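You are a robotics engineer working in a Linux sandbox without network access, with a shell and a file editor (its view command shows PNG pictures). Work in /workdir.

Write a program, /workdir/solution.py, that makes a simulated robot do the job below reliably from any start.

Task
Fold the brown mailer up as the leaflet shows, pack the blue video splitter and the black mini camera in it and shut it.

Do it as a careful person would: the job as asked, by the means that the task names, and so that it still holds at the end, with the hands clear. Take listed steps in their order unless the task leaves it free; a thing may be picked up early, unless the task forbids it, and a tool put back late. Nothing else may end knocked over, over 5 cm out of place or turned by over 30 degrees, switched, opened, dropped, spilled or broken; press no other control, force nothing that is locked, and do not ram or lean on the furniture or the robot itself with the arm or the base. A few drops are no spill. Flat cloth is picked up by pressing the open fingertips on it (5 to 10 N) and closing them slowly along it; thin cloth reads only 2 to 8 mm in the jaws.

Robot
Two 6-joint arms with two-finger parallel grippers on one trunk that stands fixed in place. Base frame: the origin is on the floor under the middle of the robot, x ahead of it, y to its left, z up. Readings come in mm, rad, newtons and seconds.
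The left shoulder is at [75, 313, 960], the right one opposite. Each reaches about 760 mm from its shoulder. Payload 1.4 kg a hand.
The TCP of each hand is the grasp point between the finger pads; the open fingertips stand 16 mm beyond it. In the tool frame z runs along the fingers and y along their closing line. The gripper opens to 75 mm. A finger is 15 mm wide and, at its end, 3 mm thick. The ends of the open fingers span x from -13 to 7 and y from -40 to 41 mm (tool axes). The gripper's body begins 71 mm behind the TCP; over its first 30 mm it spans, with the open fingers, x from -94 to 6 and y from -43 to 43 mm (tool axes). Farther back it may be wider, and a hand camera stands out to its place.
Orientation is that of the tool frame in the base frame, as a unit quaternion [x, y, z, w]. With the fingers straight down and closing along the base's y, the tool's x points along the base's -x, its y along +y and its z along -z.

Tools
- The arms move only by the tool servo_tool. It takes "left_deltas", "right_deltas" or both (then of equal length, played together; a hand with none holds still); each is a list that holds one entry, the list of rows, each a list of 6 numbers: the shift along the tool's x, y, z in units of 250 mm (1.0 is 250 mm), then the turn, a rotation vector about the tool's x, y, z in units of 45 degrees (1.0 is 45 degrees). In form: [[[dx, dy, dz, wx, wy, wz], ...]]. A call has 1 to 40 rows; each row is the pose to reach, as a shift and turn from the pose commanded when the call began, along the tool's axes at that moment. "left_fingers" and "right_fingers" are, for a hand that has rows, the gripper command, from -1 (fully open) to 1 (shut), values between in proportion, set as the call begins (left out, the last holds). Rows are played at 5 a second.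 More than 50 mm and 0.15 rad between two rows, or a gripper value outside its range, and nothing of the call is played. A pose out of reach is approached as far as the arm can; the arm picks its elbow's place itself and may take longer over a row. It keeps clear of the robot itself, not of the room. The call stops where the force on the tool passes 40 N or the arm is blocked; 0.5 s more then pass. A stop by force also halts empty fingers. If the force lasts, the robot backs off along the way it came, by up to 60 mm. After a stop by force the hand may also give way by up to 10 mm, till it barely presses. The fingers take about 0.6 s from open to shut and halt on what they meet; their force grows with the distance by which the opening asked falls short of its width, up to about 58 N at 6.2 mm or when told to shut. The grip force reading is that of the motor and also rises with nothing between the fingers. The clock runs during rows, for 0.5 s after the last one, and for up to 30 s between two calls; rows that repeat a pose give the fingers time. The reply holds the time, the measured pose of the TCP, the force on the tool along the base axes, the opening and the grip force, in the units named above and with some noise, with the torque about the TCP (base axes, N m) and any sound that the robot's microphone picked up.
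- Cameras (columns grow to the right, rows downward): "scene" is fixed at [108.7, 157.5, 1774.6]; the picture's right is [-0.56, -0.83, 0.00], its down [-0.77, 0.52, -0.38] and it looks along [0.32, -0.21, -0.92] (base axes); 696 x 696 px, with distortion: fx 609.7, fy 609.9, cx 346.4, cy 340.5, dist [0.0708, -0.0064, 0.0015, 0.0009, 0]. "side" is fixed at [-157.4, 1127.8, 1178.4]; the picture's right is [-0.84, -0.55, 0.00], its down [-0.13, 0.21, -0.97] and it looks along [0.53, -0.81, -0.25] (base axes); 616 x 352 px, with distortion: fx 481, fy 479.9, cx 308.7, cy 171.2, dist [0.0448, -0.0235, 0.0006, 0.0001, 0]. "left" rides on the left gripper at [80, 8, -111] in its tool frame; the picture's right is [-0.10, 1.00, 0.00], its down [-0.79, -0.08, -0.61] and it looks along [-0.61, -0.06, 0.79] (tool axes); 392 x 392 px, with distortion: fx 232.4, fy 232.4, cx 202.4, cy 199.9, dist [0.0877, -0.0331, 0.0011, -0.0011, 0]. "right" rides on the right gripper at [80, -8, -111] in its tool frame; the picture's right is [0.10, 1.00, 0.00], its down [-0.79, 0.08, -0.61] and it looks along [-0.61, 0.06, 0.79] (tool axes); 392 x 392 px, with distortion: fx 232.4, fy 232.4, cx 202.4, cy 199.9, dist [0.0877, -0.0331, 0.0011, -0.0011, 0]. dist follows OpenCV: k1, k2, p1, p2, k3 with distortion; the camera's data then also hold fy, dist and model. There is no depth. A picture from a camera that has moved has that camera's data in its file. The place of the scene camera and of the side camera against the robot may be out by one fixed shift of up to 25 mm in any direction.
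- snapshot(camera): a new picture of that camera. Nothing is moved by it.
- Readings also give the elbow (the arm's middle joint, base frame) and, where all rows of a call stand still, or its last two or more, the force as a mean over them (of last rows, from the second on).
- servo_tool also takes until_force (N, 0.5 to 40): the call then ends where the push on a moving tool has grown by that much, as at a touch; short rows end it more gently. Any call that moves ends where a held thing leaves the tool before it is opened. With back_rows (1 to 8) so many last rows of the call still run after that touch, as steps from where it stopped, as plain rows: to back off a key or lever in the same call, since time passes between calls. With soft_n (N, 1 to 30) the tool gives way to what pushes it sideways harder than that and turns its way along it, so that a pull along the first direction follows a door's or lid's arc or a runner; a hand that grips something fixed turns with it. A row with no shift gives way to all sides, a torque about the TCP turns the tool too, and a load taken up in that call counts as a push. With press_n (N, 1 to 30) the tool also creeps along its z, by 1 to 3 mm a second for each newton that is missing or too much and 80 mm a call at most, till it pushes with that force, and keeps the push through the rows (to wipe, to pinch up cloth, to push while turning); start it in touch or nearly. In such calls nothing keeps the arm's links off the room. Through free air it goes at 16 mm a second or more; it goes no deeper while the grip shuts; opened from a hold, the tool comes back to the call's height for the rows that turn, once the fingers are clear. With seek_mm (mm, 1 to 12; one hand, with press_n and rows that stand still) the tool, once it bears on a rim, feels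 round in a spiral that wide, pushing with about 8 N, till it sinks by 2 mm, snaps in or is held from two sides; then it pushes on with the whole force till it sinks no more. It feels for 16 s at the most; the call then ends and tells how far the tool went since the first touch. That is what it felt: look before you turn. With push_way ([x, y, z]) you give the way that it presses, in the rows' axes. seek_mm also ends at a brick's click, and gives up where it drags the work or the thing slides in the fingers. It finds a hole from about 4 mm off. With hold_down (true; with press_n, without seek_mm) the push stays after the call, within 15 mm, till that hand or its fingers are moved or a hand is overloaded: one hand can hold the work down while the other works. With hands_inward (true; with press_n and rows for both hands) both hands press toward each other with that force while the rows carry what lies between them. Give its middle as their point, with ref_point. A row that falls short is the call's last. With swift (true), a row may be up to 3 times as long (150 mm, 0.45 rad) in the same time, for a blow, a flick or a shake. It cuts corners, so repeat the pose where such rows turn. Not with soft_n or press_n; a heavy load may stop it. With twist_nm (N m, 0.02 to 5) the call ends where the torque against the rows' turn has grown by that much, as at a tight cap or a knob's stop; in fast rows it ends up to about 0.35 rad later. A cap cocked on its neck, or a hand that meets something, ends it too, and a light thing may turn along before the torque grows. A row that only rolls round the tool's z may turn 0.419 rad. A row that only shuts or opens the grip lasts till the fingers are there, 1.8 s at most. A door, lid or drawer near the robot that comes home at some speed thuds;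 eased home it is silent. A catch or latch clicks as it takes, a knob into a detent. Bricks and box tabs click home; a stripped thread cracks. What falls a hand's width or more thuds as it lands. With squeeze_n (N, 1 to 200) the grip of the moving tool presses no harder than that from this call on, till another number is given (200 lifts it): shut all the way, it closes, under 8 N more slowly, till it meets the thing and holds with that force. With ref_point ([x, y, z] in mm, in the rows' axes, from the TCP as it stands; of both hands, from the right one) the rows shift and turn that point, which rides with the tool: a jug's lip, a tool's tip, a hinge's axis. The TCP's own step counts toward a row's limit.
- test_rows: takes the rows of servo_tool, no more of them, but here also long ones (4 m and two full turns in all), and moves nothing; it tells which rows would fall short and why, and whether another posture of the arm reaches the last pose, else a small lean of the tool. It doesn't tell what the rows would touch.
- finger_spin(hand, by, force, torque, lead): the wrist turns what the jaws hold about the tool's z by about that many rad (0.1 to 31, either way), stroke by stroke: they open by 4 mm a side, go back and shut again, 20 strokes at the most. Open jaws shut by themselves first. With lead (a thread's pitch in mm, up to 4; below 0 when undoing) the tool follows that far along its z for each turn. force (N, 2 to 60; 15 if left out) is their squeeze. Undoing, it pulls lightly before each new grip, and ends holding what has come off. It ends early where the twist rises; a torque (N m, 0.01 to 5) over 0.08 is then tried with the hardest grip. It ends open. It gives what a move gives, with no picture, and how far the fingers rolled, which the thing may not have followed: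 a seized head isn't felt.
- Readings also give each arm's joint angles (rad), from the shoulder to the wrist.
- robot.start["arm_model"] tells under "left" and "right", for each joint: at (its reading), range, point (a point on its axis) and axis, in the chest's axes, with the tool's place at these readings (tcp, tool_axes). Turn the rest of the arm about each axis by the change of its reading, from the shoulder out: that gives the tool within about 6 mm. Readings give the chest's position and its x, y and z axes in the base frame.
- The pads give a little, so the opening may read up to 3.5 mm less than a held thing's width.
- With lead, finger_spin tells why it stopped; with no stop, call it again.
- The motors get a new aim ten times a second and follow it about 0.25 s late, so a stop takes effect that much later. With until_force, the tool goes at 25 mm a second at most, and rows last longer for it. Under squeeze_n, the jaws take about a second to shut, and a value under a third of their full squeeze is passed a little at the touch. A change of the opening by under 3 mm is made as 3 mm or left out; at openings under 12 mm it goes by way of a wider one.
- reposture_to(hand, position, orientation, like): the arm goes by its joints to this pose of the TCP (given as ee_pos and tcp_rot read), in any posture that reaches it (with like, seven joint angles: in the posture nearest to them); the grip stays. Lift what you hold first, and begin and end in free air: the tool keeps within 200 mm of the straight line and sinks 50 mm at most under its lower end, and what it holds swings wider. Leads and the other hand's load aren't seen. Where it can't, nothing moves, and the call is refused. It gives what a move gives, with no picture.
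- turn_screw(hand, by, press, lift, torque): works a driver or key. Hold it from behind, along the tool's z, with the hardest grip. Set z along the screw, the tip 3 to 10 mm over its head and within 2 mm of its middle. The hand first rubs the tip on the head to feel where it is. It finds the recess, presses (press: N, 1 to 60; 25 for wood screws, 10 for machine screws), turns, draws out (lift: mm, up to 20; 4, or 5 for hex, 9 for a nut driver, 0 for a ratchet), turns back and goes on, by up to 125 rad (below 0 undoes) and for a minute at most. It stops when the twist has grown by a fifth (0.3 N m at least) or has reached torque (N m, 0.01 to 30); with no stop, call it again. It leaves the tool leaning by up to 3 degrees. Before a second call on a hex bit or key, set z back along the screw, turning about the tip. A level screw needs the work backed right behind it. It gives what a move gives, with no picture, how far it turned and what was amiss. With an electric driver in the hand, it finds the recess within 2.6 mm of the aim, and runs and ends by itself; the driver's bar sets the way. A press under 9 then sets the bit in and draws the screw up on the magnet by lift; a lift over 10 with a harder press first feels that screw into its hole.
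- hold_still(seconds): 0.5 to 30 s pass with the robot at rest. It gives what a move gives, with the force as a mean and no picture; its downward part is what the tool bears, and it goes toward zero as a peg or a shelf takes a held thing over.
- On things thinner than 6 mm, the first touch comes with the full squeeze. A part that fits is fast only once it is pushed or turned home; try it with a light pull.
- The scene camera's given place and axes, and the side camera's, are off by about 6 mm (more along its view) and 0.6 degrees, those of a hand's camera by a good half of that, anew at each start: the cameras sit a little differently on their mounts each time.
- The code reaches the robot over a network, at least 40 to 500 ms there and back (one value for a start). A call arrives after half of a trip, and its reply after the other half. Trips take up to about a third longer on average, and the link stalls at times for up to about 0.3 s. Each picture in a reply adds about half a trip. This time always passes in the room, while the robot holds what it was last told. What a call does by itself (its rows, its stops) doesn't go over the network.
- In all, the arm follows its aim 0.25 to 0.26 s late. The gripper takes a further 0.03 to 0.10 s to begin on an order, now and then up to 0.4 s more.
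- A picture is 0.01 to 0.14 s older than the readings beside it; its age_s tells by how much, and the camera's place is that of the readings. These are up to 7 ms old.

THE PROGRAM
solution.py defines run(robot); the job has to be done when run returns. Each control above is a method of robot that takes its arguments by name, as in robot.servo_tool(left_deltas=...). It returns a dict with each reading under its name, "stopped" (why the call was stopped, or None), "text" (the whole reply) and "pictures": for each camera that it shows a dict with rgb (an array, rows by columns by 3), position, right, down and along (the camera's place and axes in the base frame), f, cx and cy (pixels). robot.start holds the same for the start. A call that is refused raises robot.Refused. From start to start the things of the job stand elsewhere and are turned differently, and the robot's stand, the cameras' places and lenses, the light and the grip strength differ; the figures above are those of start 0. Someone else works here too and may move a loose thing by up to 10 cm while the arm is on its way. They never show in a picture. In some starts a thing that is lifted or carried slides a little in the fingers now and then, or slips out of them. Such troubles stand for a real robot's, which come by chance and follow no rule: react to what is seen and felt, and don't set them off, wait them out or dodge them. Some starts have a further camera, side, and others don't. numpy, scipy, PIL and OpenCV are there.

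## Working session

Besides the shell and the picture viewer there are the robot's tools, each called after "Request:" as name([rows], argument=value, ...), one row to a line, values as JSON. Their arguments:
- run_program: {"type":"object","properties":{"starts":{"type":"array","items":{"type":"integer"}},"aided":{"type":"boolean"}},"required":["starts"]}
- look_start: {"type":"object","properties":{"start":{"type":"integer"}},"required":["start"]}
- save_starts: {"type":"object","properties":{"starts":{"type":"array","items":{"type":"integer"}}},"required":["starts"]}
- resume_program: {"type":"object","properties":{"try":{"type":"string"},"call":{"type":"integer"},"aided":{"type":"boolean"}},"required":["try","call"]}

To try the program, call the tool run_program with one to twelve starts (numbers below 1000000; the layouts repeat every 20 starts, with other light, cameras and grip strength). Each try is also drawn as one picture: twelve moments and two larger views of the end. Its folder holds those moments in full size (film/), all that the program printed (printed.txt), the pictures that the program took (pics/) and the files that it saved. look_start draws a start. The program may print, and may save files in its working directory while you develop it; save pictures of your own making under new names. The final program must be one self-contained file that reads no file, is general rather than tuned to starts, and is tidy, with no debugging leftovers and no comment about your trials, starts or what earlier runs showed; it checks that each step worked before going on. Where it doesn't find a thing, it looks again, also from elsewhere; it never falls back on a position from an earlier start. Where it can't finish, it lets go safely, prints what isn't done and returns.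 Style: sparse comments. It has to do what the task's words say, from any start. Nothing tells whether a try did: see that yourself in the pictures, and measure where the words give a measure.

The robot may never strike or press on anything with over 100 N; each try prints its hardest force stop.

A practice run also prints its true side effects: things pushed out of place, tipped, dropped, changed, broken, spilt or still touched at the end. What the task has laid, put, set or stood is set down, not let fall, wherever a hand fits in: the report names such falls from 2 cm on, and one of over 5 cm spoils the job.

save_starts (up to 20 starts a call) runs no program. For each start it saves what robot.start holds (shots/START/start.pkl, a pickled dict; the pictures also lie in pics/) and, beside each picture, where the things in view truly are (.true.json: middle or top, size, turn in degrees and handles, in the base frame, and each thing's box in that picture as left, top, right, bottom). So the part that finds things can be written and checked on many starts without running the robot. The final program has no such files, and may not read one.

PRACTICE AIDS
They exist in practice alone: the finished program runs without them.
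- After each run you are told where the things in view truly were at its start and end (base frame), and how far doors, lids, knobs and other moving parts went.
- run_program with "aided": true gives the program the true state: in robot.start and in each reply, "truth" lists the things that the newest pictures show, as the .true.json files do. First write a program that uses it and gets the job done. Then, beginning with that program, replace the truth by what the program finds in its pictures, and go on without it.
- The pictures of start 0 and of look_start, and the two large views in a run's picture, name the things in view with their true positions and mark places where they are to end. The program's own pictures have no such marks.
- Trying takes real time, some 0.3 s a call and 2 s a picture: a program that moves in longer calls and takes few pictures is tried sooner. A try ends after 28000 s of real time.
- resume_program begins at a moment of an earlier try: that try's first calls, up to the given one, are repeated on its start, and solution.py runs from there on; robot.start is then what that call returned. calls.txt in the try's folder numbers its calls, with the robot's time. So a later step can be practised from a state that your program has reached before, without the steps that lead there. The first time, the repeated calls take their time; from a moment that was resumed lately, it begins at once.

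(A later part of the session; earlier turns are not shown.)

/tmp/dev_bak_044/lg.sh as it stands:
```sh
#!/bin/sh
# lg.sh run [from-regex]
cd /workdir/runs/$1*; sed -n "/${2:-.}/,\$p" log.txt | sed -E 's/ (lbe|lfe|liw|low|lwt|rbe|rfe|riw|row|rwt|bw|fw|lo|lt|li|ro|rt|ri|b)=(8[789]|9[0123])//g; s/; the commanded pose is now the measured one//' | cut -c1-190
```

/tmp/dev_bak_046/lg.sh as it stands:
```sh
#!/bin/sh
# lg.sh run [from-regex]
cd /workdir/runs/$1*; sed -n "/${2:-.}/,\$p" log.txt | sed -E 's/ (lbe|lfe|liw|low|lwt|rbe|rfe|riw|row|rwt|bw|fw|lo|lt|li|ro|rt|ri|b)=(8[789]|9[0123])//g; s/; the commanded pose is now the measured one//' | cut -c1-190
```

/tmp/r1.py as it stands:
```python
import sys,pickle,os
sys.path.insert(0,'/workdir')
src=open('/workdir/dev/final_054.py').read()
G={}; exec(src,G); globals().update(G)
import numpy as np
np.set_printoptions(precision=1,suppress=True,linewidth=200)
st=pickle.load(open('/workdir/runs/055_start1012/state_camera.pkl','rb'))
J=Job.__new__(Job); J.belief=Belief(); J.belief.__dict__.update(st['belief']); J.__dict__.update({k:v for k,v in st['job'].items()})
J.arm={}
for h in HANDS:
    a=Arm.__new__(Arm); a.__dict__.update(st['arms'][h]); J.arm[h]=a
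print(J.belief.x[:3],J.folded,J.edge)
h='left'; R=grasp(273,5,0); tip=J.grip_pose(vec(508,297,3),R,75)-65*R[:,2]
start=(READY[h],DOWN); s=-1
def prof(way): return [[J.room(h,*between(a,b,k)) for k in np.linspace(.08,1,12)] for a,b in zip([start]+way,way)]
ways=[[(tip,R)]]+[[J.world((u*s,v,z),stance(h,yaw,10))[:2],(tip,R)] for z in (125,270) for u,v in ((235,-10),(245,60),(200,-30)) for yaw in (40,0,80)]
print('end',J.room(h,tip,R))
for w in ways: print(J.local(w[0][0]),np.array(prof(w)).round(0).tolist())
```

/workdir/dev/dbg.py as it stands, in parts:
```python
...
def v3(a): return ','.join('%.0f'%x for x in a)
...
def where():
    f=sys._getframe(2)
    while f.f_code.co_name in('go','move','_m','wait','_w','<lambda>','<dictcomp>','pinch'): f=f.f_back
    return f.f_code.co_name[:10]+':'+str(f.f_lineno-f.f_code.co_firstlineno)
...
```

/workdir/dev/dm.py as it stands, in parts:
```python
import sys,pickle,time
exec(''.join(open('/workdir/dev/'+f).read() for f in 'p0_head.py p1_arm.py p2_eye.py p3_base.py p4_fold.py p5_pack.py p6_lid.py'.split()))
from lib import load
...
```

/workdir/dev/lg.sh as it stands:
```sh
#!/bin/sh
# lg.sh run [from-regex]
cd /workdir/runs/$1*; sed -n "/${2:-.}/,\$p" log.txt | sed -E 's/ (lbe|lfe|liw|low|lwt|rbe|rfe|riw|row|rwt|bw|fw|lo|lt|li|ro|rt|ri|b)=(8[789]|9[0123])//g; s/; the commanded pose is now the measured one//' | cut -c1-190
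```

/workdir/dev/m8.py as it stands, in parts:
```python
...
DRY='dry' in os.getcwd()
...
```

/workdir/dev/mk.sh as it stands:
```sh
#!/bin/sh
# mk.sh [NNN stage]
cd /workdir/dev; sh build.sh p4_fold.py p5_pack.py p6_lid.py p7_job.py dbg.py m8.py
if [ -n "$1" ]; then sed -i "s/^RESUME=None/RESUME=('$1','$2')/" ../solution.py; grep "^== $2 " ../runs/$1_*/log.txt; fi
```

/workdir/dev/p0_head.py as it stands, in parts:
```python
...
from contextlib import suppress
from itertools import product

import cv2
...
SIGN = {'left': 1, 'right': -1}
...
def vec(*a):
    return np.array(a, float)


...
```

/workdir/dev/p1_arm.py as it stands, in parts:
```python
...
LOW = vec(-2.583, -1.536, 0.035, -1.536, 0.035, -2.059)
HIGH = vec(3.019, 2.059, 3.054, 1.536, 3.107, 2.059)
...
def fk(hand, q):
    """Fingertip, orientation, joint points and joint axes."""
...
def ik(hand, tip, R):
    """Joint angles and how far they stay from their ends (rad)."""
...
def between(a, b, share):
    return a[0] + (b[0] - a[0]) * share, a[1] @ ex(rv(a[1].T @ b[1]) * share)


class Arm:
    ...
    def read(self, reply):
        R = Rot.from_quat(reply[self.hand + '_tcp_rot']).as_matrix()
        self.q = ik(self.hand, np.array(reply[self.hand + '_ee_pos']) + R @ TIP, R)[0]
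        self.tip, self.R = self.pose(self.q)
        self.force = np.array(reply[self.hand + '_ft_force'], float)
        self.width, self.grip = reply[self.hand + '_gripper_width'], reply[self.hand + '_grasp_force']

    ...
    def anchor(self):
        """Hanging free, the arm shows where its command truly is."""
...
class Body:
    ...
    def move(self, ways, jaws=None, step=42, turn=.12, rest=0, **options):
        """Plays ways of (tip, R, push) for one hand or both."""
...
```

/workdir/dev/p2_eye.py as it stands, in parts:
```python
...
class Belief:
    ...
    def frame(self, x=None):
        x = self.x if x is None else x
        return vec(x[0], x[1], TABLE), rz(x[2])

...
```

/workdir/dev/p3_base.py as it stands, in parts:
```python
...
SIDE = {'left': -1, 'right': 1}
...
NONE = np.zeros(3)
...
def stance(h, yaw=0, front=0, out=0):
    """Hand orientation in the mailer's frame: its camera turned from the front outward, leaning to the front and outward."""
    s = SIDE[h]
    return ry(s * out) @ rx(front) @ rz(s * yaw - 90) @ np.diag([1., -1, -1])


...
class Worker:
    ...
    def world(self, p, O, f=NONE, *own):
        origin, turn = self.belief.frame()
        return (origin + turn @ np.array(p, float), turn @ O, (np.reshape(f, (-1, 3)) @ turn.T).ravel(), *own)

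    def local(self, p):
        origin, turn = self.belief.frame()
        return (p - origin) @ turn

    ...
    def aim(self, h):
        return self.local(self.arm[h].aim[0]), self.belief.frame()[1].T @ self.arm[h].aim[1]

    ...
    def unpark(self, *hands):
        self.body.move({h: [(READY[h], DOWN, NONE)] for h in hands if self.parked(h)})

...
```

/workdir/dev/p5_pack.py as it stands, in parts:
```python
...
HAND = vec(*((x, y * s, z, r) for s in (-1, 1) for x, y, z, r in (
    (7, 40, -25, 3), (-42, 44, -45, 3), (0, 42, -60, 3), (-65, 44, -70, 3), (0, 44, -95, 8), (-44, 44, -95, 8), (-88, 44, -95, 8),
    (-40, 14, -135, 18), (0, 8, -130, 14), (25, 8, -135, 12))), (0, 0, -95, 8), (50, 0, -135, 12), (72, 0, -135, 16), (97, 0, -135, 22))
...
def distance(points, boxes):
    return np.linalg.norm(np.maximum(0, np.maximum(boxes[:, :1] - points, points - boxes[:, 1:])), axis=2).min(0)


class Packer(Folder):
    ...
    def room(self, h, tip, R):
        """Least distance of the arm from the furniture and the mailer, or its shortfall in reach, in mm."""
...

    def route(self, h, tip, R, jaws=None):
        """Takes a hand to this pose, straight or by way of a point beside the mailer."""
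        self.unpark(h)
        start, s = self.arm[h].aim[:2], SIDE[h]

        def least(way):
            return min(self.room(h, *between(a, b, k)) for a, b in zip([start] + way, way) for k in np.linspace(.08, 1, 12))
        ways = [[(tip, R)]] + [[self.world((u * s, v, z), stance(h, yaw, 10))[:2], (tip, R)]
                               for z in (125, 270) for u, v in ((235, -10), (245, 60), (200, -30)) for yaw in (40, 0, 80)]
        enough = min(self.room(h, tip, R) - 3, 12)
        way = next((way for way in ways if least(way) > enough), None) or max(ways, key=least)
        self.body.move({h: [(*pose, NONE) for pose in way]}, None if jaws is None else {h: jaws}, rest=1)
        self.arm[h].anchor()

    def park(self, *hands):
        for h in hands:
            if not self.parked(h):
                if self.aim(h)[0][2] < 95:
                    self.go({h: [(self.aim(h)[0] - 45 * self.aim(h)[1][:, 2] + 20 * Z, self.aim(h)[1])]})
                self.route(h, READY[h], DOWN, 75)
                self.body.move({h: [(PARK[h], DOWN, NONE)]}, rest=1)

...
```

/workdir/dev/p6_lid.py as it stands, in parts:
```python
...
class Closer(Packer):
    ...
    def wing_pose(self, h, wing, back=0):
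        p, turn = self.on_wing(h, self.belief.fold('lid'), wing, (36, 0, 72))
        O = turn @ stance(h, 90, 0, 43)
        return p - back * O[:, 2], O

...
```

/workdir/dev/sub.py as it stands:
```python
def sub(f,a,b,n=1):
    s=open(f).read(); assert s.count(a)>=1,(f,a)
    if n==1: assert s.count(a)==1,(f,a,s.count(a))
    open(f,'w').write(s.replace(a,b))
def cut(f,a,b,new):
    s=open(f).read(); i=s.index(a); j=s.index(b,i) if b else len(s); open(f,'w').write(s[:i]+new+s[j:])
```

```bash
cd /workdir; cat dev/dry.py | head -80; cat > /tmp/r2.py <<'E'
exec(open('/tmp/r1.py').read().split("h='left'")[0])
np.set_printoptions(precision=2)
print(LOW,HIGH)
for yaw in (-100,-95,-90,-85):
  J.belief.x[:3]=410,100,yaw
  for w,b in((0,60),(0,0),(55,0),(103,0)):
    print(yaw,w,b,*ik('left',*J.world(*J.wing_pose('left',w,b))[:2]))
E
python3 /tmp/r2.py; for d in runs/05[35]_* runs/04[0-9]_*; do grep -A3 '^== wings' $d/log.txt 2>/dev/null| grep -E "route" | head -1 | sed -E "s/^/$(basename $d) /; s/ (lbe|lfe|liw|low|lwt|rbe|rfe|riw|row|rwt|bw|fw)=[0-9]+//g" | cut -c1-120; done | tail -70
```

```text
import sys,os,pickle,numpy as np,json,copy
sys.path.insert(0,'/workdir/dev')
from lib import load,truth
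src=open('/workdir/solution.py').read(); G={}
os.makedirs('/tmp/dry_start0',exist_ok=True); os.chdir('/tmp/dry_start0')
exec(src,G); Rot=G['Rot']; ik=G['ik']; fk=G['fk']
PART=['fing','body','cam','wrist','fore','rail']; RAD=np.array([12,45,28,66,45,22.]); SS=np.linspace(0,1,9)[:,None]
def segs(h,p,R):
    pts=fk(h,ik(h,p+R[:,2]*16,R)[0])[2]; T=lambda *a:p+R@np.array(a,float)
    return np.array([a+(b-a)*SS for a,b in[(T(0,0,8),T(-35,0,-70)),(T(-44,0,-110),T(-44,0,-166)),(T(85,0,-111),T(30,0,-115)),(pts[4],pts[3]),(pts[3],pts[2]),(T(-30,50,-88),T(-30,-50,-88))]])
def gap(l,r):
    d=np.linalg.norm(segs('left',*l)[:,:,None,None]-segs('right',*r)[None,None],axis=-1).min((1,3))-RAD[:,None]-RAD
    i,j=np.unravel_index(d.argmin(),d.shape); return d.min(),PART[i],PART[j]
def _see(self,name,*a,**k):
    if name=='scene' and not hasattr(self,'seen'):
        m=[t for t in self.body.robot.start['truth'] if t['name']=='brown mailer'][0]; self.belief.x[:3]=(*m['centre'][:2],m['yaw']); self.seen=1
    return True
G['Worker'].see=_see; G['Belief'].gauge=lambda *a:True
class Fake:
    Refused=ZeroDivisionError
    def __init__(s,i):
        s.start=load(i%20); s.tr=list(truth(i%20).values()); s.start['truth']=s.tr; s.n=0; s.t=0
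        s.P={h:(np.array(s.start[h+'_ee_pos']),Rot.from_quat(s.start[h+'_tcp_rot']).as_matrix()) for h in('left','right')}
    def rep(s):
        r=dict(s.start); r["text"]=""; r["stopped"]=None; r['time_s']=round(s.t,1)
        J=G['JOB'][0]
        for h,a in J.arm.items(): p,R=fk(h,a.q_aim)[:2]; r[h+'_ee_pos']=list(p-R[:,2]*16); r[h+'_tcp_rot']=list(Rot.from_matrix(R).as_quat())
        return r
    def servo_tool(s,**k):
        s.n+=1; f=sys._getframe(1)
        while f.f_code.co_name in('g','move','_m','_mm','go','<lambda>'): f=f.f_back
        tag=f.f_code.co_name+':'+str(f.f_lineno-f.f_code.co_firstlineno)
        seq={h:[s.P[h]] for h in s.P}
        for h in('left','right'):
            if h+'_deltas' in k:
                p0,R0=s.P[h]; worst=(9,None); plat=999
                for i,row in enumerate(k[h+'_deltas'][0]):
                    p=p0+R0@np.array(row[:3])*250; R=R0@Rot.from_rotvec(np.array(row[3:])*np.pi/4).as_matrix()
                    q,m=ik(h,p+R[:,2]*16,R)
                    if m<worst[0]: worst=(m,i,np.round(q,2),np.round(p))
                    s.P[h]=(p,R); seq[h].append((p,R))
                    c=p+R@(92,0,-120)
                    if 760<c[2]<880: plat=min(plat,c[0]-170)
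                if worst[0]<.03: print('  ',tag,h,'margin %.2f'%worst[0],'row',*map(lambda a:np.round(a,2).tolist(),worst[1:]))
                if plat<18: print('  ',tag,h,'platform %.0f'%plat)
                n=len(k[h+'_deltas'][0])
        g=min((gap(seq['left'][min(i,len(seq['left'])-1)],seq['right'][min(i,len(seq['right'])-1)])+(i,) for i in range(1,n+1)))
        if g[0]<8: print('  ',tag,'arms %.0f'%g[0],*g[1:],'of',n)
        s.t+=n*.2+.8
        return s.rep()
    def snapshot(s,camera): return s.rep()|{'pictures':{camera:s.start['pictures'][camera]}}
    def hold_still(s,seconds): s.t+=seconds; return s.rep()
for i in map(int,sys.argv[1:]):
    d=f'/tmp/dry_start{i}'; os.makedirs(d,exist_ok=True); os.chdir(d); open('log.txt','w'); G['JOB'].clear()
    f=Fake(i); G['run'](f); print('start',i,'time',round(f.t),'calls',f.n)
[408.5  98.9 -89.6] True -229.0
[-2.58 -1.54  0.04 -1.54  0.04 -2.06] [3.02 2.06 3.05 1.54 3.11 2.06]
-100 0 60 [-0.11  0.95  0.67  1.79  0.86 -1.95] -0.2584763958515548
-100 0 0 [-0.02  0.84  1.05  1.45  0.84 -1.84] 0.08214475810633148
-100 55 0 [ 0.07  0.2   2.06  0.29  1.11 -0.56] 0.9892356875067363
-100 103 0 [0.38 0.14 2.16 0.17 1.86 0.33] 0.8984326515506926
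-95 0 60 [-0.13  0.78  0.97  1.61  0.85 -1.87] -0.0730534547294579
-95 0 0 [-0.04  0.73  1.24  1.32  0.83 -1.75] 0.22038385000089677
-95 55 0 [ 0.08  0.14  2.14  0.23  1.17 -0.48] 0.9125786999731513
-95 103 0 [0.41 0.12 2.16 0.2  1.93 0.42] 0.8903028367447035
-90 0 60 [-0.16  0.65  1.19  1.47  0.84 -1.78] 0.07055368389258776
-90 0 0 [-0.06  0.63  1.41  1.19  0.82 -1.65] 0.3488742439099948
-90 55 0 [ 0.1   0.08  2.21  0.19  1.23 -0.39] 0.8416973729326078
-90 103 0 [0.43 0.12 2.17 0.25 1.99 0.52] 0.8880792516871789
-85 0 60 [-0.18  0.54  1.37  1.34  0.83 -1.7 ] 0.1972171061054997
-85 0 0 [-0.08  0.53  1.56  1.06  0.82 -1.55] 0.4712772063096837
-85 55 0 [ 0.11  0.03  2.28  0.15  1.29 -0.3 ] 0.776936938091477
-85 103 0 [0.45 0.11 2.16 0.3  2.05 0.62] 0.8922034319228316
053_start403 route:11 #287 484s L -174,62,184 e-0,-0,-1 F1,-5,-0 w50/0 l=-0 @406,63,-84
053_start404 route:11 #353 665s L -177,73,185 e-3,9,-0 F1,-4,-1 w50/0 l=-1 @387,70,-92
053_start405 route:11 #292 550s L -175,65,184 e-2,-1,-1 F1,-7,-2 w50/0 l=-1 @407,62,-89
053_start406 route:11 #296 610s L -176,62,185 e-2,-2,-1 F1,-4,-1 w50/0 l=-1 @398,33,-92
053_start414 route:11 #302 602s L -177,81,182 e-3,18,-3 F1,-3,-1 w50/0 l=-1 @381,102,-92
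053_start415 route:11 #296 533s L -174,63,186 e0,2,0 F-0,2,0 w50/0 l=-0 @400,60,-92
053_start417 route:11 #341 596s L -175,62,185 e-1,-1,-1 F0,-4,-0 w50/0 l=-1 @397,61,-90
053_start419 route:11 #289 491s L -174,64,185 e0,0,-0 F1,-2,-1 w50/0 l=-1 @402,67,-86
053_start421 route:11 #297 495s L -176,63,184 e-2,-1,-2 F0,-4,-1 w50/0 l=-1 @415,29,-90
053_start422 route:11 #316 549s L -174,63,186 e-0,-0,1 F1,-5,-1 w50/0 l=-1 @398,108,-84
053_start427 route:11 #300 490s L -173,63,184 e1,-1,-1 F1,-3,-1 w50/0 l=-1 @389,61,-88
055_start1007 route:11 #278 500s L -174,64,186 e-0,-0,1 F0,-3,-1 w50/0 l=-0 @390,64,-89
055_start1012 route:11 #255 437s L -212,159,167 e-38,96,-18 F-0,4,1 w50/0 l=-1 @427,113,-105
055_start1027 route:11 #264 438s L -175,62,184 e-1,-1,-1 F1,-5,-1 w50/0 l=-0 @387,61,-90
055_start1032 route:11 #248 497s L -174,70,183 e-0,6,-2 F1,-1,-1 w50/0 l=-0 @386,102,-88
055_start1052 route:11 #273 496s L -178,85,183 e-5,22,-2 F1,-4,-0 w50/0 l=0 @395,99,-90
055_start1072 route:11 #255 430s L -215,163,176 e-41,100,-10 F-0,4,0 w50/0 l=-1 @427,110,-105
043_start300 route:11 #254 526s L -174,72,185 e-0,8,-0 F1,-3,-0 w50/0 l=-0 @400,102,-91
043_start301 route:11 #233 440s L -177,62,187 e-3,-1,2 F1,-5,-2 w50/0 l=-0 @410,25,-88
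043_start302 route:11 #226 440s L -176,60,183 e-3,-4,-3 F1,-4,-1 w50/0 l=-0 @404,106,-84
043_start303 route:11 #227 398s L -176,63,188 e-2,-1,2 F1,-2,-1 w50/0 l=-1 @406,60,-86
043_start304 route:11 #253 438s L -174,61,184 e-0,-2,-2 F1,-3,0 w50/0 l=-0 @389,64,-90
043_start305 route:11 #228 410s L -176,63,185 e-2,-1,-1 F1,-1,0 w50/0 l=-0 @406,67,-90
043_start306 route:11 #225 414s L -177,63,185 e-3,-1,-0 F2,-4,-0 w50/0 l=0 @399,16,-91
043_start307 route:11 #241 453s L -177,59,185 e-3,-3,-0 F1,-3,-0 w50/0 l=1 @382,63,-88
043_start308 route:11 #235 424s L -175,61,184 e-1,-1,-1 F1,-4,-0 w50/0 l=0 @395,58,-92
043_start309 route:11 #232 400s L -175,60,183 e-1,-1,-2 F0,-7,-1 w50/0 l=-0 @392,-11,-92
043_start310 route:11 #228 403s L -176,62,186 e-2,-1,0 F1,-1,0 w50/0 l=-0 @394,97,-87
043_start311 route:11 #242 418s L -177,63,184 e-3,-1,-1 F2,-4,-0 w50/0 l=-0 @419,-11,-96
044_start312 route:11 #218 392s L -178,68,186 e-4,5,0 F1,-5,-0 w50/0 l=0 @388,104,-89
044_start313 route:11 #231 420s L -175,63,185 e-1,-0,-0 F1,-3,-1 w50/0 l=-1 @418,-11,-90
044_start316 route:11 #242 444s L -175,63,184 e-1,-2,-1 F1,-2,-1 w50/0 l=-0 @405,65,-91
044_start318 route:11 #231 393s L -175,65,185 e-1,1,-1 F1,-4,-1 w50/0 l=-0 @417,23,-88
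044_start320 route:11 #242 437s L -173,62,186 e1,-1,0 F1,-3,-0 w50/0 l=-0 @395,95,-89
044_start322 route:11 #252 438s L -176,64,187 e-2,-0,2 F2,-4,-1 w50/0 l=0 @408,102,-84
044_start328 route:11 #237 395s L -174,61,186 e-0,-0,1 F1,-4,-1 w50/0 l=0 @393,57,-93
044_start331 route:11 #246 441s L -175,63,186 e-2,-1,0 F1,-4,-1 w50/0 l=-1 @412,-10,-97
049_start334 route:11 #285 517s L -175,70,183 e-1,7,-2 F2,-4,-2 w50/0 l=-0 @389,95,-91
049_start335 route:11 #248 458s L -174,62,184 e-0,-1,-1 F2,-3,0 w50/0 l=-0 @402,60,-92
049_start337 route:11 #286 474s L -175,63,185 e-1,-0,-1 F0,-2,-1 w50/0 l=-0 @395,64,-91
049_start338 route:11 #264 448s L -173,67,185 e1,2,-0 F1,-3,-2 w50/0 l=-0 @407,24,-86
049_start339 route:11 #263 486s L -174,62,184 e-0,-1,-1 F1,-4,-1 w50/0 l=0 @397,68,-89
049_start340 route:11 #278 501s L -175,63,185 e-1,-0,-0 F0,-3,-2 w50/0 l=-0 @401,95,-88
049_start341 route:11 #281 522s L -175,63,184 e-1,-1,-1 F1,1,1 w50/0 l=0 @408,25,-86
049_start342 route:11 #276 497s L -175,64,185 e-1,-0,-0 F-0,-3,-2 w50/0 l=-1 @406,104,-85
049_start343 route:11 #257 416s L -174,63,185 e-1,-1,-0 F1,-3,-1 w50/0 l=0 @406,61,-85
049_start344 route:11 #270 520s L -174,62,184 e-1,-2,-1 F2,-4,-1 w50/0 l=-0 @389,63,-90
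049_start345 route:11 #282 527s L -175,64,184 e-1,-1,-1 F2,-4,-1 w50/0 l=-0 @409,59,-87
049_start346 route:11 #278 503s L -173,65,187 e1,1,2 F2,-5,-1 w50/0 l=-0 @399,26,-90
```

```bash
cd /workdir; sh dev/lg.sh 055_start1032 '^== shut' | cut -c1-150; sh dev/lg.sh 055_start1007 '^== earL' | head -24
```

```text
== shut call 306 wall 1096
lid_state:4 #307 613s R 126,7,123 e1,-1,-2 F0,0,2 w0/42 l=40 llw=88 rlw=88 tf=50 @364,101,-87
  see right OK 175 225 pose 373.8,99.1,-87.3 moved 2.0,2.0,0.1 f=87 l=40 f=47 lfe=83 lbe=85 lw=88 lo=96 lt=84 li=95 rw=88 ro=97
  CHOSE right ('lid', 'flap') 40,47 true 40,50
shut:8 #310 619s R 104,6,71 e1,-2,1 F1,-1,6 w0/42 l=40 llw=88 rlw=88 tf=50 @364,101,-87
shut:9 #311 621s R 108,3,65 e5,-5,-6 F1,-0,20 w0/42 l=40 llw=88 rlw=88 tf=50 @364,101,-87
shut:13 #312 623s L -89,-20,215 e1,-0,0 F0,2,0 w75/0 l=40 llw=88 rlw=88 tf=50 @364,101,-87
cage:6 #313 627s L 12,-30,184 e0,-1,-1 F-3,-4,-0 w75/0 l=40 llw=88 rlw=88 tf=50 @364,101,-87
  see left OK 134 143 pose 373.4,97.1,-87.8 moved -0.5,-2.0,-0.6 f=87 l=39 f=48 lfe=83 lbe=85 lw=88 lo=96 lt=84 li=95 rw=88 ro=97
cage:6 #316 632s L 12,-13,122 e-0,5,-6 F-0,-2,2 w75/0 l=43 llw=88 rlw=88 tf=89 @364,101,-87
cage:6 #317 634s L 12,-7,113 e0,11,-5 F1,-1,2 w75/0 l=46 llw=88 rlw=88 tf=102 @364,101,-87
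tuck_flap:5 #318 635s L 12,-7,113 e0,11,-5 F1,-1,2 w65/1 l=45 llw=88 rlw=88 tf=106 @364,101,-87
cage:6 #319 637s L 12,-11,106 e-0,-1,-4 F0,-1,2 w65/2 l=50 llw=88 rlw=88 tf=107 @364,101,-87
tuck_flap:8 #320 638s L 12,-7,106 e-0,2,-4 F2,1,3 w56/2 l=50 llw=88 rlw=88 tf=119 @364,101,-87
  felt 121
cage:6 #321 640s L 13,-19,79 e1,-3,-6 F3,3,3 w56/4 l=69 llw=89 rlw=88 tf=118 @364,101,-87
cage:6 #322 642s L 12,-21,81 e-0,3,-1 F-2,-3,7 w56/4 l=71 llw=89 rlw=88 tf=114 @364,101,-87
cage:6 #323 644s L 11,-29,76 e-1,6,-4 F-1,-1,4 w75/0 l=79 llw=89 rlw=88 tf=99 @365,101,-87
cage:6 #324 647s L 11,-31,64 e-1,8,-4 F1,1,11 w75/0 l=91 llw=89 rlw=88 tf=88 @365,101,-87
shut:21 #325 648s L 13,-31,66 e1,8,-2 F1,2,1 w75/0 l=91 llw=89 rlw=88 tf=88 @365,101,-87
shut:22 #326 652s L -89,-20,216 e1,-0,1 F1,4,2 w75/0 l=91 llw=89 rlw=88 tf=88 @365,101,-87
shut:23 #327 654s R 102,9,72 e-2,1,0 F-1,3,-2 w0/42 l=91 llw=89 rlw=88 tf=88 @365,101,-87
  AGAIN shut
lid_state:4 #328 655s R 126,7,123 e1,-1,-2 F0,-1,1 w0/42 l=91 llw=89 rlw=88 tf=88 @365,101,-87
  see right OK 352 370 pose 370.8,98.6,-87.3 moved -2.6,1.5,0.5 f=92 l=92 f=92 lfe=83 lbe=85 lw=88 lo=94 lt=84 li=95 rbe=86 rw=88 rt=86
  CHOSE right ('lid', 'flap') 92,92 true 91,88
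route:11 #331 661s L -108,-116,247 e-1,-0,2 F0,0,1 w75/0 l=91 rlw=88 tf=88 @365,101,-87
park:6 #332 664s L -380,-154,245 e-1,-2,-0 F2,-1,-2 w75/0 l=91 llw=89 rlw=88 tf=88 @365,101,-87
route:11 #333 666s R 293,-135,246 e1,-0,1 F-1,1,-1 w74/0 l=91 rlw=88 @365,101,-87
park:6 #334 668s R 562,-198,244 e3,-1,-1 F-2,-1,-1 w74/0 llw=89 @365,101,-87
  see scene OK 282 296 pose 372.1,99.8,-87.4 moved 1.3,1.2,-0.1 f=91 l=91 f=92 lfe=83 lbe=85 lw=88 lt=86 li=95 rbe=86 rw=88 rt=86
  see scene OK 234 237 pose 372.6,99.7,-87.4 moved 0.5,-0.1,0.0 f=91 l=77 f=92 lfe=83 lbe=85 lw=88 lt=86 li=95 rbe=86 rw=88 rt=86
  MEASURE scene lid 77 true nan
  AGAIN shut
unpark:1 #336 672s R 293,-136,244 e-1,0,-1 F2,-3,-2 w74/0 l=91 rlw=88 tf=88 @365,101,-87
route:11 #337 674s R 135,8,149 e-1,-0,-1 F2,-2,-0 w74/0 l=91 llw=89 rlw=88 tf=88 @365,101,-87
lid_state:4 #338 676s R 125,7,124 e-0,-1,-1 F1,1,1 w0/44 l=91 llw=89 rlw=88 tf=88 @365,101,-87
  see right OK 380 393 pose 369.9,99.5,-87.4 moved -2.7,-0.2,-0.0 f=93 l=93 f=90 lfe=83 lbe=85 lw=88 lt=86 li=95 rbe=86 rw=88 rt=84
  CHOSE right ('lid', 'flap') 93,90 true 91,88
route:11 #341 681s R 295,-133,247 e2,0,2 F-2,3,1 w75/0 l=91 rlw=88 @365,101,-87
park:6 #342 684s R 563,-195,244 e1,0,-1 F-2,-1,-2 w75/0 llw=89 @365,101,-87
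  see scene OK 233 260 pose 371.7,99.4,-87.0 moved 1.9,-0.1,0.4 f=93 l=92 f=90 lfe=83 lbe=85 lw=88 li=94 rbe=86 rw=88 rt=84
  see scene OK 228 246 pose 372.2,99.4,-87.1 moved 0.5,-0.0,-0.1 f=93 l=77 f=90 lfe=83 lbe=85 lw=88 li=94 rbe=86 rw=88 rt=85
  MEASURE scene lid 77 true nan
  AGAIN shut
unpark:1 #344 687s R 292,-136,244 e-1,1,-1 F2,-3,-3 w75/0 l=91 rlw=88 tf=88 @365,101,-87
route:11 #345 689s R 134,8,148 e-1,-0,-2 F1,-4,0 w75/0 l=91 llw=89 rlw=88 tf=88 @365,101,-87
lid_state:4 #346 692s R 124,6,122 e-1,-2,-3 F-0,-1,1 w0/44 l=91 llw=89 rlw=88 tf=88 @365,101,-87
  see right OK 370 383 pose 369.9,99.8,-87.4 moved -2.3,0.4,-0.3 f=93 l=93 f=92 lfe=83 lbe=85 lw=88 li=94 rbe=86 rw=88 rt=83
  CHOSE right ('lid', 'flap') 93,92 true 91,88
route:11 #349 697s R 294,-134,245 e0,-1,0 F-0,-0,-1 w75/0 l=91 rlw=88 @365,101,-87
park:6 #350 699s R 564,-196,244 e3,-1,-1 F-1,-1,-2 w75/0 llw=89 @365,101,-87
  see scene OK 242 260 pose 371.2,99.4,-87.1 moved 1.3,-0.3,0.3 f=93 l=92 f=92 lfe=83 lbe=85 lw=88 rbe=86 rw=88 rt=83
  see scene OK 231 231 pose 372.0,99.5,-87.2 moved 0.8,0.1,-0.1 f=93 l=79 f=92 lfe=83 lbe=85 lw=88 rbe=86 rw=88 rt=83
  MEASURE scene lid 79 true nan
  AGAIN shut
unpark:1 #352 703s R 292,-135,243 e-1,1,-2 F1,-2,-2 w75/0 l=91 rlw=88 tf=88 @365,101,-87
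route:11 #353 705s R 135,7,148 e-0,-1,-2 F1,-2,0 w75/0 l=91 llw=89 rlw=88 tf=88 @365,101,-87
lid_state:4 #354 707s R 125,7,121 e0,-1,-4 F-0,1,1 w0/44 l=91 llw=89 rlw=88 tf=88 @365,101,-87
  see right OK 365 383 pose 370.5,100.1,-87.4 moved -1.5,0.6,-0.2 f=93 l=93 f=91 lfe=83 lbe=85 lw=88 rbe=85 rw=88 rt=82
  CHOSE right ('lid', 'flap') 93,91 true 91,88
route:11 #357 712s R 295,-134,246 e1,-0,1 F-1,-0,-0 w75/0 l=91 rlw=88 @365,101,-87
park:6 #358 714s R 565,-197,244 e3,-1,-1 F-2,-2,-2 w75/0 llw=89 @365,101,-87
  see scene OK 244 258 pose 371.2,99.5,-87.2 moved 0.7,-0.6,0.2 f=93 l=92 f=91 lfe=83 lbe=85 lw=88 rbe=85 rw=88 rt=82
  see scene OK 226 227 pose 371.8,99.5,-87.2 moved 0.6,-0.0,-0.0 f=93 l=77 f=91 lfe=83 lbe=85 lw=88 rbe=85 rw=88 rt=82
  MEASURE scene lid 77 true nan
  AGAIN shut
unpark:1 #360 718s R 292,-135,243 e-1,1,-2 F2,-4,-1 w75/0 l=91 rlw=88 tf=88 @365,101,-87
route:11 #361 720s R 135,8,149 e-0,0,-1 F1,-2,-0 w75/0 l=91 llw=89 rlw=88 tf=88 @365,101,-87
lid_state:4 #362 722s R 124,7,124 e-1,-1,-1 F0,-0,0 w0/41 l=91 llw=89 rlw=88 tf=88 @365,101,-87
  see right OK 402 426 pose 370.6,99.9,-87.4 moved -1.2,0.4,-0.2 f=93 l=93 f=80 lfe=83 lbe=85 lw=88 rbe=85 rw=88 rt=80
  CHOSE right ('lid', 'flap') 93,80 true 91,88
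route:11 #365 727s R 294,-134,245 e-0,0,0 F-1,-0,-1 w75/0 l=91 rlw=88 tf=88 @365,101,-87
park:6 #366 730s R 563,-198,244 e1,-2,-1 F-2,-2,-1 w75/0 llw=89 @365,101,-87
  see scene OK 256 290 pose 372.2,99.5,-86.8 moved 1.6,-0.3,0.6 f=93 l=92 f=80 lfe=83 lbe=85 lw=88 rbe=86 rw=88 rt=80
  see scene OK 322 374 pose 372.4,99.7,-87.0 moved 0.2,0.2,-0.2 f=93 l=87 f=81 lfe=83 lbe=85 lw=88 rbe=86 rw=88 rt=81
  MEASURE scene lid 87 true nan
== end call 367 wall 1249
== earL call 49 wall 119
back_ear:9 #50 88s L -153,81,89 e-3,-1,-1 F-0,-2,0 w0/38 | R 67,38,1 e5,-2,-2 F0,-1,21 w0/39 @297,15,-108
pry:6 #51 90s L -151,82,14 e-2,0,-0 F0,-0,2 w32/0 @297,15,-108
  see left OK 122 124 pose 304.0,14.2,-107.9 moved -1.7,0.3,0.1 rbe=96
pry:8 #54 93s L -152,82,4 e-2,0,-0 F-1,2,5 w32/0 @297,15,-108
pry:11 #55 94s L -148,82,4 e-7,-0,0 F-5,-1,6 w32/2 @297,15,-108
pry:11 #56 95s L -148,82,4 e-7,0,1 F-6,1,4 w32/2 @297,15,-108
pry:11 #57 96s L -141,82,5 e1,0,1 F-5,1,5 w32/2 @297,15,-108
pry:17 #58 98s L -139,82,19 e-1,0,1 F-7,0,-1 w32/2 lbe=14 @297,15,-108
pry:19 #59 100s L -118,82,50 e-4,0,2 F-5,0,3 w32/2 lbe=55 @297,15,-108
pry:21 #60 102s L -141,82,65 e-1,0,-0 F1,3,-0 w32/0 lbe=24 @297,15,-108
  see left OK 163 172 pose 304.4,15.2,-107.9 moved 0.5,1.0,0.0 lbe=22 rbe=96
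  see left OK 162 172 pose 304.5,15.2,-107.9 moved 0.1,0.0,-0.0 lbe=22 rbe=96
  MEASURE left left back ear 22 true 24
   TEXT ['stopped in row 24 (left hand): the force on the tool passed its limit at 40 N (the readings are from after the stop); the commanded pose is now the me']
back_ear:16 #63 109s L -63,82,10 e0,0,0 F-0,1,0 w0/0 l=0 lbe=171 @297,15,-108
  UPSET ('left', 'right')
back_off:6 #64 110s L -63,82,10 e0,0,-0 F0,0,1 w0/0 | R 66,37,4 e1,1,-0 F0,-0,-0 w0/39 l=0 lbe=171 @297,15,-108
back_off:7 #65 112s L -67,81,39 e-1,1,-1 F1,4,-2 w0/0 | R 74,36,32 e2,-1,-2 F-2,0,-1 w0/39 l=0 lbe=137 @295,11,-108
back_off:8 #66 113s L -66,80,139 e-1,0,-1 F1,0,-1 w0/0 | R 74,37,138 e1,0,-2 F-0,0,-0 w0/39 l=0 lbe=95 @295,10,-108
  AGAIN earL
back_ear:9 #67 117s L -151,82,85 e-1,-0,-5 F0,0,0 w0/0 | R 67,41,1 e5,1,-2 F0,1,22 w0/39 lbe=95 @295,10,-108
  see left OK 123 162 pose 302.2,11.5,-108.0 moved -2.3,-3.8,-0.1 lbe=22 rbe=96
  see left OK 165 171 pose 301.6,10.9,-108.0 moved -0.5,-0.6,0.0 lbe=98 rbe=96
```

```bash
cd /workdir; for d in runs/04[3-9]_* runs/05[0-5]_*; do [ -f $d/log.txt ] && grep -A1 "passed its limit" $d/log.txt | grep -v -e TEXT -e '^--' | sed -E "s/^/$(basename $d) /" | cut -c1-90; done; echo; cat runs/04[3-9]_*/log.txt runs/05[0-5]_*/log.txt | grep "CHOSE right ('lid', 'flap')" | awk '{split($(NF-2),a,","); split($NF,b,","); print a[1]-b[1], a[1], b[1]}' | sort -n | awk '{c[$1]++} END{for(k in c) print k,c[k]}' | sort -n | tr '\n' ';'; echo; cat runs/04[3-9]_*/log.txt runs/05[0-5]_*/log.txt | grep "MEASURE scene lid" | awk '{print $4}' | sort -n | uniq -c | tr '\n' ';'
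```

```text
043_start307 lock:9 #182 344s R 101,36,26 e0,0,0 F0,-0,0 w10/4 lbe=90 lfe=90 liw=91 low=90
044_start312 lock:6 #142 256s L -103,36,34 e0,0,0 F-1,-1,-0 w8/58 lbe=90 lfe=90 liw=104 lo
044_start314 route:11 #35 66s R 325,-75,202 e0,0,0 F-1,2,1 w75/0  @342,9,-75
044_start317 front_wall:14 #106 190s L -59,-120,30 e0,0,0 F1,0,0 w0/40 bw=46 fw=35 l=-1 lb
044_start319 rock:10 #141 266s L -109,21,27 e0,0,0 F-1,1,0 w2/51 | R 100,26,30 e0,0,0 F-3,
044_start322 back_off:6 #202 351s R 243,104,14 e0,0,0 F-2,6,-2 w75/0 bw=89 fw=89 l=0 rbe=9
044_start322 back_off:7 #205 355s R 240,110,49 e0,0,0 F0,0,-0 w75/0 bw=89 fw=89 l=0 rbe=90
044_start322 back_off:6 #207 358s R 244,96,28 e0,0,0 F2,-8,-5 w75/0 bw=89 fw=89 l=0 rbe=90
044_start328 front_wall:14 #97 156s L -57,-125,22 e0,0,0 F0,-0,2 w0/44 bw=45 fw=26 l=-1 lb
049_start343 lock:6 #168 273s L -103,32,30 e0,0,0 F-0,-1,-0 w8/50 lbe=90 lfe=90 liw=109 lo
049_start346 lock:6 #180 324s L -104,33,31 e0,0,0 F-0,-1,-1 w8/57 lbe=90 lfe=90 liw=104 lo
050_start347 front_wall:14 #110 187s L -59,-124,22 e0,0,0 F0,0,-0 w0/38 bw=45 fw=26 l=-1 l
050_start353 front_wall:14 #110 191s L -58,-122,27 e0,0,0 F1,-0,0 w0/45 bw=45 fw=31 l=-1 l
050_start362 back_ear:17 #61 118s R 155,88,14 e0,0,0 F-1,1,1 w0/42 rbe=21 @279,112,-83
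050_start375 front_wall:14 #95 174s L -57,-124,21 e0,0,0 F2,1,-1 w0/45 bw=45 fw=23 l=-1 lb
050_start375 front_wall:14 #103 187s L -63,-126,18 e0,0,0 F1,1,-1 w0/45 bw=45 fw=23 l=-1 l
050_start375 front_wall:14 #111 200s L -62,-125,20 e0,0,0 F-0,1,0 w0/46 bw=45 fw=23 l=-1 l
050_start375 lock:6 #192 355s L -103,35,32 e0,0,0 F-0,-1,-0 w8/59 lbe=90 lfe=90 liw=108 lo
050_start376 front_wall:14 #125 213s L -59,-123,24 e0,0,0 F0,-0,1 w0/42 bw=45 fw=26 l=-1 l
053_start405 lock:9 #225 426s R 99,38,29 e0,0,0 F-0,-0,1 w16/4 bw=89 lbe=90 lfe=90 liw=90 
055_start1007 back_ear:16 #63 109s L -63,82,10 e0,0,0 F-0,1,0 w0/0 l=0 lbe=171 rbe=93 @297
055_start1012 lock:6 #168 284s L -105,33,32 e0,0,0 F-1,-1,-1 w8/58 lbe=90 lfe=90 liw=109 l
055_start1072 lock:6 #168 279s L -104,30,31 e0,0,0 F-0,-1,-0 w8/58 lbe=90 lfe=90 liw=109 l

-19 1;-3 4;-2 4;-1 11;0 21;1 22;2 30;3 3;4 1;5 1;
      1 38;      2 40;      1 41;      1 47;      3 77;      1 79;      5 87;     16 88;     15 89;     11 90;      3 91;      3 92;      2 93;
```

```bash
cd /workdir/dev; cat sub.py; cat > /tmp/e1.py <<'E'
import sys; sys.path.insert(0,'/workdir/dev')
from sub import *
f='p5_pack.py'
cut(f,"    def route(self","    def park(self",'''    def route(self, h, tip, R, jaws=None):
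        """Takes a hand to this pose, straight or by way of points beside the mailer."""
        self.unpark(h)
        s, ends = SIDE[h], [self.arm[h].aim[:2], (tip, R)]
        stops = ends + [(p + far * s * self.belief.frame()[1] @ U, O) for p, O in ends for far in (70, 125)]
        stops += [self.world((u * s, v, z), stance(h, yaw, 10))[:2]
                  for z in (125, 270) for u, v in ((235, -10), (245, 60), (200, -30)) for yaw in (40, 0, 80)]
        ways = [[k for k in (0, leave, via, enter, 1) if k is not None]
                for leave, enter, via in product((None, 2, 3), (None, 4, 5), (None, *range(6, len(stops))))]
        leg = lru_cache(None)(lambda a, b: min(self.room(h, *between(stops[a], stops[b], k)) for k in np.linspace(.08, 1, 12)))
        least = lambda way: min(map(leg, way, way[1:]))
        enough = min(self.room(h, tip, R) - 3, 12)
        way = next((way for way in ways if least(way) > enough), None) or max(ways, key=lambda way: least(way) - len(way))
        self.body.move({h: [(*stops[k], NONE) for k in way[1:]]}, None if jaws is None else {h: jaws}, rest=1)
        self.arm[h].anchor()

''')
sub('p0_head.py',"from itertools import product\n","from functools import lru_cache\nfrom itertools import product\n")
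E
python3 /tmp/e1.py; grep -n "def route" -A18 p5_pack.py | head -24
cat >> m8.py <<'E'
_lru=lru_cache; LEGS=[None]
def lru_cache(n):
    def d(f): LEGS[0]=_lru(n)(f); return LEGS[0]
    return d
_mv2=Body.move
def _m2(s,w,j=None,*a,**k):
    f=sys._getframe(1)
    if f.f_code.co_name=='route':
        L=f.f_locals; r=[L['leg'](a,b) for a,b in zip(L['way'],L['way'][1:])]
        if min(r)<=L['enough'] or set(L['way'])&{2,3,4,5}:
            t=('  ROUTE',f.f_back.f_code.co_name,L['h'],L['way'],v3(r),'enough %.0f'%L['enough'],'old %.0f'%max(map(L['least'],L['ways'][:19])),v3(JOB[0].local(L['ends'][0][0])),'->',v3(JOB[0].local(L['tip'])))
            (print if DRY else log)(*t)
    return _mv2(s,w,j,*a,**k)
Body.move=_m2
E
sed -i "s/in('go','move','_m','wait'/in('go','move','_m2','_m','wait'/" dbg.py; sed -i "s/in('g','move','_m',/in('g','move','_m2','_m',/" dry.py; sh mk.sh; for i in $(seq 0 19); do (python3 dry.py $i > /tmp/dry_$i.txt 2>&1 &) ; done; sleep 60; for i in $(seq 0 19); do echo "--- $i"; grep -E "ROUTE|Error|Trace|start|Stopped" /tmp/dry_$i.txt; done
```

```text
def sub(f,a,b,n=1):
    s=open(f).read(); assert s.count(a)>=1,(f,a)
    if n==1: assert s.count(a)==1,(f,a,s.count(a))
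    open(f,'w').write(s.replace(a,b))
def cut(f,a,b,new):
    s=open(f).read(); i=s.index(a); j=s.index(b,i) if b else len(s); open(f,'w').write(s[:i]+new+s[j:])
89:    def route(self, h, tip, R, jaws=None):
90-        """Takes a hand to this pose, straight or by way of points beside the mailer."""
91-        self.unpark(h)
92-        s, ends = SIDE[h], [self.arm[h].aim[:2], (tip, R)]
93-        stops = ends + [(p + far * s * self.belief.frame()[1] @ U, O) for p, O in ends for far in (70, 125)]
94-        stops += [self.world((u * s, v, z), stance(h, yaw, 10))[:2]
95-                  for z in (125, 270) for u, v in ((235, -10), (245, 60), (200, -30)) for yaw in (40, 0, 80)]
96-        ways = [[k for k in (0, leave, via, enter, 1) if k is not None]
97-                for leave, enter, via in product((None, 2, 3), (None, 4, 5), (None, *range(6, len(stops))))]
98-        leg = lru_cache(None)(lambda a, b: min(self.room(h, *between(stops[a], stops[b], k)) for k in np.linspace(.08, 1, 12)))
99-        least = lambda way: min(map(leg, way, way[1:]))
100-        enough = min(self.room(h, tip, R) - 3, 12)
101-        way = next((way for way in ways if least(way) > enough), None) or max(ways, key=lambda way: least(way) - len(way))
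102-        self.body.move({h: [(*stops[k], NONE) for k in way[1:]]}, None if jaws is None else {h: jaws}, rest=1)
103-        self.arm[h].anchor()
104-
105-    def park(self, *hands):
106-        for h in hands:
107-            if not self.parked(h):
--- 0
  ROUTE park right [0, 13, 1] -14,17 enough 12 old -14 186,247,118 -> 306,-51,245
start 0 time 585 calls 266
--- 1
start 1 time 558 calls 254
--- 2
start 2 time 581 calls 266
--- 3
start 3 time 531 calls 242
--- 4
start 4 time 572 calls 261
--- 5
start 5 time 556 calls 254
--- 6
start 6 time 582 calls 266
--- 7
  ROUTE park right [0, 13, 1] 9,17 enough 12 old 9 121,337,122 -> 218,21,245
  ROUTE pick left [0, 15, 4, 1] 17,16,16 enough 12 old -9 -138,-160,245 -> -182,160,67
  ROUTE put left [0, 2, 15, 1] 16,24,37 enough 12 old -9 -182,160,67 -> -63,-33,117
start 7 time 563 calls 254
--- 8
start 8 time 554 calls 254
--- 9
start 9 time 559 calls 257
--- 10
  ROUTE park right [0, 13, 1] -14,7 enough 12 old -14 183,263,121 -> 226,-63,245
start 10 time 558 calls 254
--- 11
start 11 time 584 calls 269
--- 12
  ROUTE put right [0, 7, 4, 1] 24,25,53 enough 12 old 10 250,135,67 -> 28,-34,118
start 12 time 557 calls 254
--- 13
  ROUTE pick right [0, 16, 1] 18,-4 enough 12 old -4 185,-160,245 -> 258,213,69
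  ROUTE put right [0, 16, 1] -3,40 enough 12 old -3 258,213,69 -> 26,-36,123
start 13 time 563 calls 257
--- 14
start 14 time 556 calls 254
--- 15
start 15 time 532 calls 242
--- 16
start 16 time 556 calls 254
--- 17
  ROUTE park right [0, 5, 1] -154,16 enough 12 old -160 219,170,123 -> 187,-154,245
start 17 time 585 calls 265
--- 18
start 18 time 556 calls 254
--- 19
  ROUTE park right [0, 13, 1] 7,17 enough 12 old 7 193,253,121 -> 277,-64,245
start 19 time 561 calls 254
```

```bash
cd /workdir/dev; cat /tmp/dry_17.txt /tmp/dry_0.txt /tmp/dry_10.txt /tmp/dry_13.txt; cat >> tweak.py <<'E'
_room=Packer.room
def why(self,h,tip,R):
    q, margin = ik(h, tip, R)
    (_, _, elbow, knuckle, wrist, _), axes = fk(h, q)[2:]
    points = np.r_[tip + HAND[:, :3] @ R.T, [wrist, wrist + 62 * SIGN[h] * axes[4]], np.linspace(knuckle, elbow, 6)]
    solid = vec(((-300, -900, 0), (163, 900, 855)), ((325, -2000, 0), (900, self.edge - 12, 962)), ((0, -900, 0), (900, 900, 725)))
    rad=np.r_[HAND[:, 3], 35, 38, [42] * 6]
    g=distance(points, solid)-rad
    return 'tip %s q %s margin %.2f solid %.0f@%d'%(v3(tip),np.round(q,2).tolist(),margin,g.min(),g.argmin())
_rt=Packer.route
def _r(self,h,tip,R,jaws=None):
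    if self.room(h,*self.arm[h].aim[:2])<8: print('   START',h,'%.0f'%self.room(h,*self.arm[h].aim[:2]),why(self,h,*self.arm[h].aim[:2]),'edge',self.edge)
    if self.room(h,tip,R)<8: print('   END',sys._getframe(1).f_code.co_name,h,'%.0f'%self.room(h,tip,R),why(self,h,tip,R),'edge',self.edge)
    _rt(self,h,tip,R,jaws)
Packer.route=_r
E
for i in 0 7 10 13 17 19; do (python3 dry.py $i > /tmp/dry_$i.txt 2>&1 &) ; done; sleep 25; for i in 0 7 10 13 17 19; do echo "--- $i"; grep -E "ROUTE|Error|Trace|START|END|Stopped" /tmp/dry_$i.txt; done
```

```text
   grip the mini camera 525,284,-25 -> 5,155,5,0,75
   grip the mini camera 455,233,6 -> 5,96,5,0,75
   grip the video splitter 580,-183,25 -> 15,205,15,0,75
   grip the video splitter 632,-157,-105 -> 121,-133,20,-12,75
   route:13 right margin 0.00 row 4 [0.22, 1.4, 0.25, 1.34, 1.56, -0.14] [569.0, -188.0, 801.0]
   put:9 right margin 0.00 row 5 [0.23, 1.52, 0.24, 1.31, 1.55, -0.21] [557.0, -189.0, 741.0]
   put:12 right margin 0.00 row 0 [0.23, 1.47, 0.25, 1.33, 1.55, -0.21] [562.0, -187.0, 768.0]
   put:13 right margin 0.00 row 3 [0.23, 1.39, 0.25, 1.4, 1.55, -0.21] [557.0, -189.0, 806.0]
   park:4 right margin 0.00 row 1 [0.23, 1.25, 0.25, 1.46, 1.55, -0.21] [561.0, -190.0, 875.0]
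  ROUTE park right [0, 5, 1] -154,16 enough 12 old -160 219,170,123 -> 187,-154,245
   route:13 right margin 0.00 row 0 [0.21, 1.21, 0.25, 1.46, 1.56, -0.17] [565.0, -198.0, 897.0]
   lock:12 left platform 12
   lock:12 left platform 12
   grip the video splitter 580,-183,205 -> 15,205,15,0,75
   grip the mini camera 525,284,155 -> 5,155,5,0,75
The mailer is packed and shut.
start 17 time 585 calls 265
   grip the mini camera 575,345,-25 -> 10,155,10,0,75
   grip the mini camera 640,245,-14 -> 25,166,25,0,75
   grip the video splitter 595,-160,25 -> 49,205,15,-12,64
   grip the video splitter 634,-148,117 -> 78,131,42,6,64
  ROUTE park right [0, 13, 1] -14,17 enough 12 old -14 186,247,118 -> 306,-51,245
   lock:12 left platform 8
   lock:12 left platform 8
   grip the video splitter 595,-160,205 -> 49,205,15,-12,64
   grip the mini camera 575,345,155 -> 10,155,10,0,75
The mailer is packed and shut.
start 0 time 585 calls 266
   grip the video splitter 595,-160,25 -> 49,205,15,-12,64
   grip the video splitter 498,-166,-2 -> 32,178,27,0,75
  ROUTE park right [0, 13, 1] -14,7 enough 12 old -14 183,263,121 -> 226,-63,245
   lock:12 left platform 8
   lock:12 left platform 8
   grip the video splitter 595,-160,205 -> 49,205,15,-12,64
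   grip the mini camera 539,335,-146 -> 5,124,5,0,75
The mailer is packed and shut.
start 10 time 558 calls 254
   grip the mini camera 525,207,-25 -> 5,65,5,0,75
   grip the mini camera 660,191,100 -> 35,190,35,0,75
   grip the video splitter 643,-294,-82 -> 76,112,25,12,64
  ROUTE pick right [0, 16, 1] 18,-4 enough 12 old -4 185,-160,245 -> 258,213,69
  ROUTE put right [0, 16, 1] -3,40 enough 12 old -3 258,213,69 -> 26,-36,123
   grip the mini camera 525,207,155 -> 5,155,5,0,75
The mailer is packed and shut.
start 13 time 563 calls 257
--- 0
   END put right -16 tip 597,-159,793 q [0.22, 0.78, 1.59, 0.05, 1.43, -0.16] margin 1.28 solid -16@23 edge -222
   START right -22 tip 570,-172,858 q [0.21, 0.56, 1.68, 0.18, 1.42, -0.17] margin 1.36 solid -22@23 edge -222
  ROUTE _r right [0, 13, 1] -14,17 enough 12 old -14 186,247,118 -> 306,-51,245
   END crease_wings right -22 tip 469,-74,925 q [0.32, 0.55, 1.36, 0.95, 0.87, -1.15] margin 0.59 solid -22@23 edge -222
--- 7
   END put right 5 tip 595,-198,789 q [0.18, 1.04, 0.97, 0.78, 1.48, -0.24] margin 0.76 solid 5@23 edge -272
   START right -2 tip 580,-205,862 q [0.17, 0.9, 0.93, 0.95, 1.48, -0.25] margin 0.58 solid -2@23 edge -272
  ROUTE _r right [0, 13, 1] 9,17 enough 12 old 9 121,337,122 -> 218,21,245
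  ROUTE _r left [0, 15, 4, 1] 17,16,16 enough 12 old -9 -138,-160,245 -> -182,160,67
  ROUTE _r left [0, 2, 15, 1] 16,24,37 enough 12 old -9 -182,160,67 -> -63,-33,117
   END crease_wings right -13 tip 469,-112,925 q [0.23, 0.53, 1.38, 1.02, 0.84, -1.26] margin 0.52 solid -13@23 edge -272
--- 10
   END put right -10 tip 595,-160,790 q [0.24, 0.96, 1.15, 0.57, 1.48, -0.17] margin 0.96 solid -10@23 edge -222
   START right -19 tip 577,-168,861 q [0.23, 0.79, 1.16, 0.72, 1.48, -0.18] margin 0.81 solid -19@23 edge -222
  ROUTE _r right [0, 13, 1] -14,7 enough 12 old -14 183,263,121 -> 226,-63,245
   END crease_wings right -22 tip 469,-74,925 q [0.32, 0.55, 1.36, 0.95, 0.87, -1.15] margin 0.59 solid -22@23 edge -222
--- 13
  ROUTE _r right [0, 16, 1] 18,-4 enough 12 old -4 185,-160,245 -> 258,213,69
  ROUTE _r right [0, 16, 1] -3,40 enough 12 old -3 258,213,69 -> 26,-36,123
--- 17
   END put right -208 tip 578,-184,787 q [0.23, 1.41, 0.24, 1.41, 1.55, -0.21] margin -0.88 solid 21@31 edge -272
   START right -319 tip 574,-186,863 q [0.23, 1.27, 0.24, 1.54, 1.55, -0.21] margin -1.44 solid 37@23 edge -272
  ROUTE _r right [0, 5, 1] -154,16 enough 12 old -160 219,170,123 -> 187,-154,245
   END crease_wings right -13 tip 469,-112,925 q [0.23, 0.53, 1.38, 1.02, 0.84, -1.26] margin 0.52 solid -13@23 edge -272
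--- 19
   END put right 2 tip 595,-198,790 q [0.17, 0.94, 1.17, 0.59, 1.45, -0.24] margin 0.95 solid 2@23 edge -272
   START right -6 tip 577,-207,861 q [0.16, 0.78, 1.17, 0.75, 1.45, -0.25] margin 0.79 solid -6@23 edge -272
  ROUTE _r right [0, 13, 1] 7,17 enough 12 old 7 193,253,121 -> 277,-64,245
   END crease_wings right -13 tip 469,-112,925 q [0.23, 0.53, 1.38, 1.02, 0.84, -1.26] margin 0.52 solid -13@23 edge -272
```

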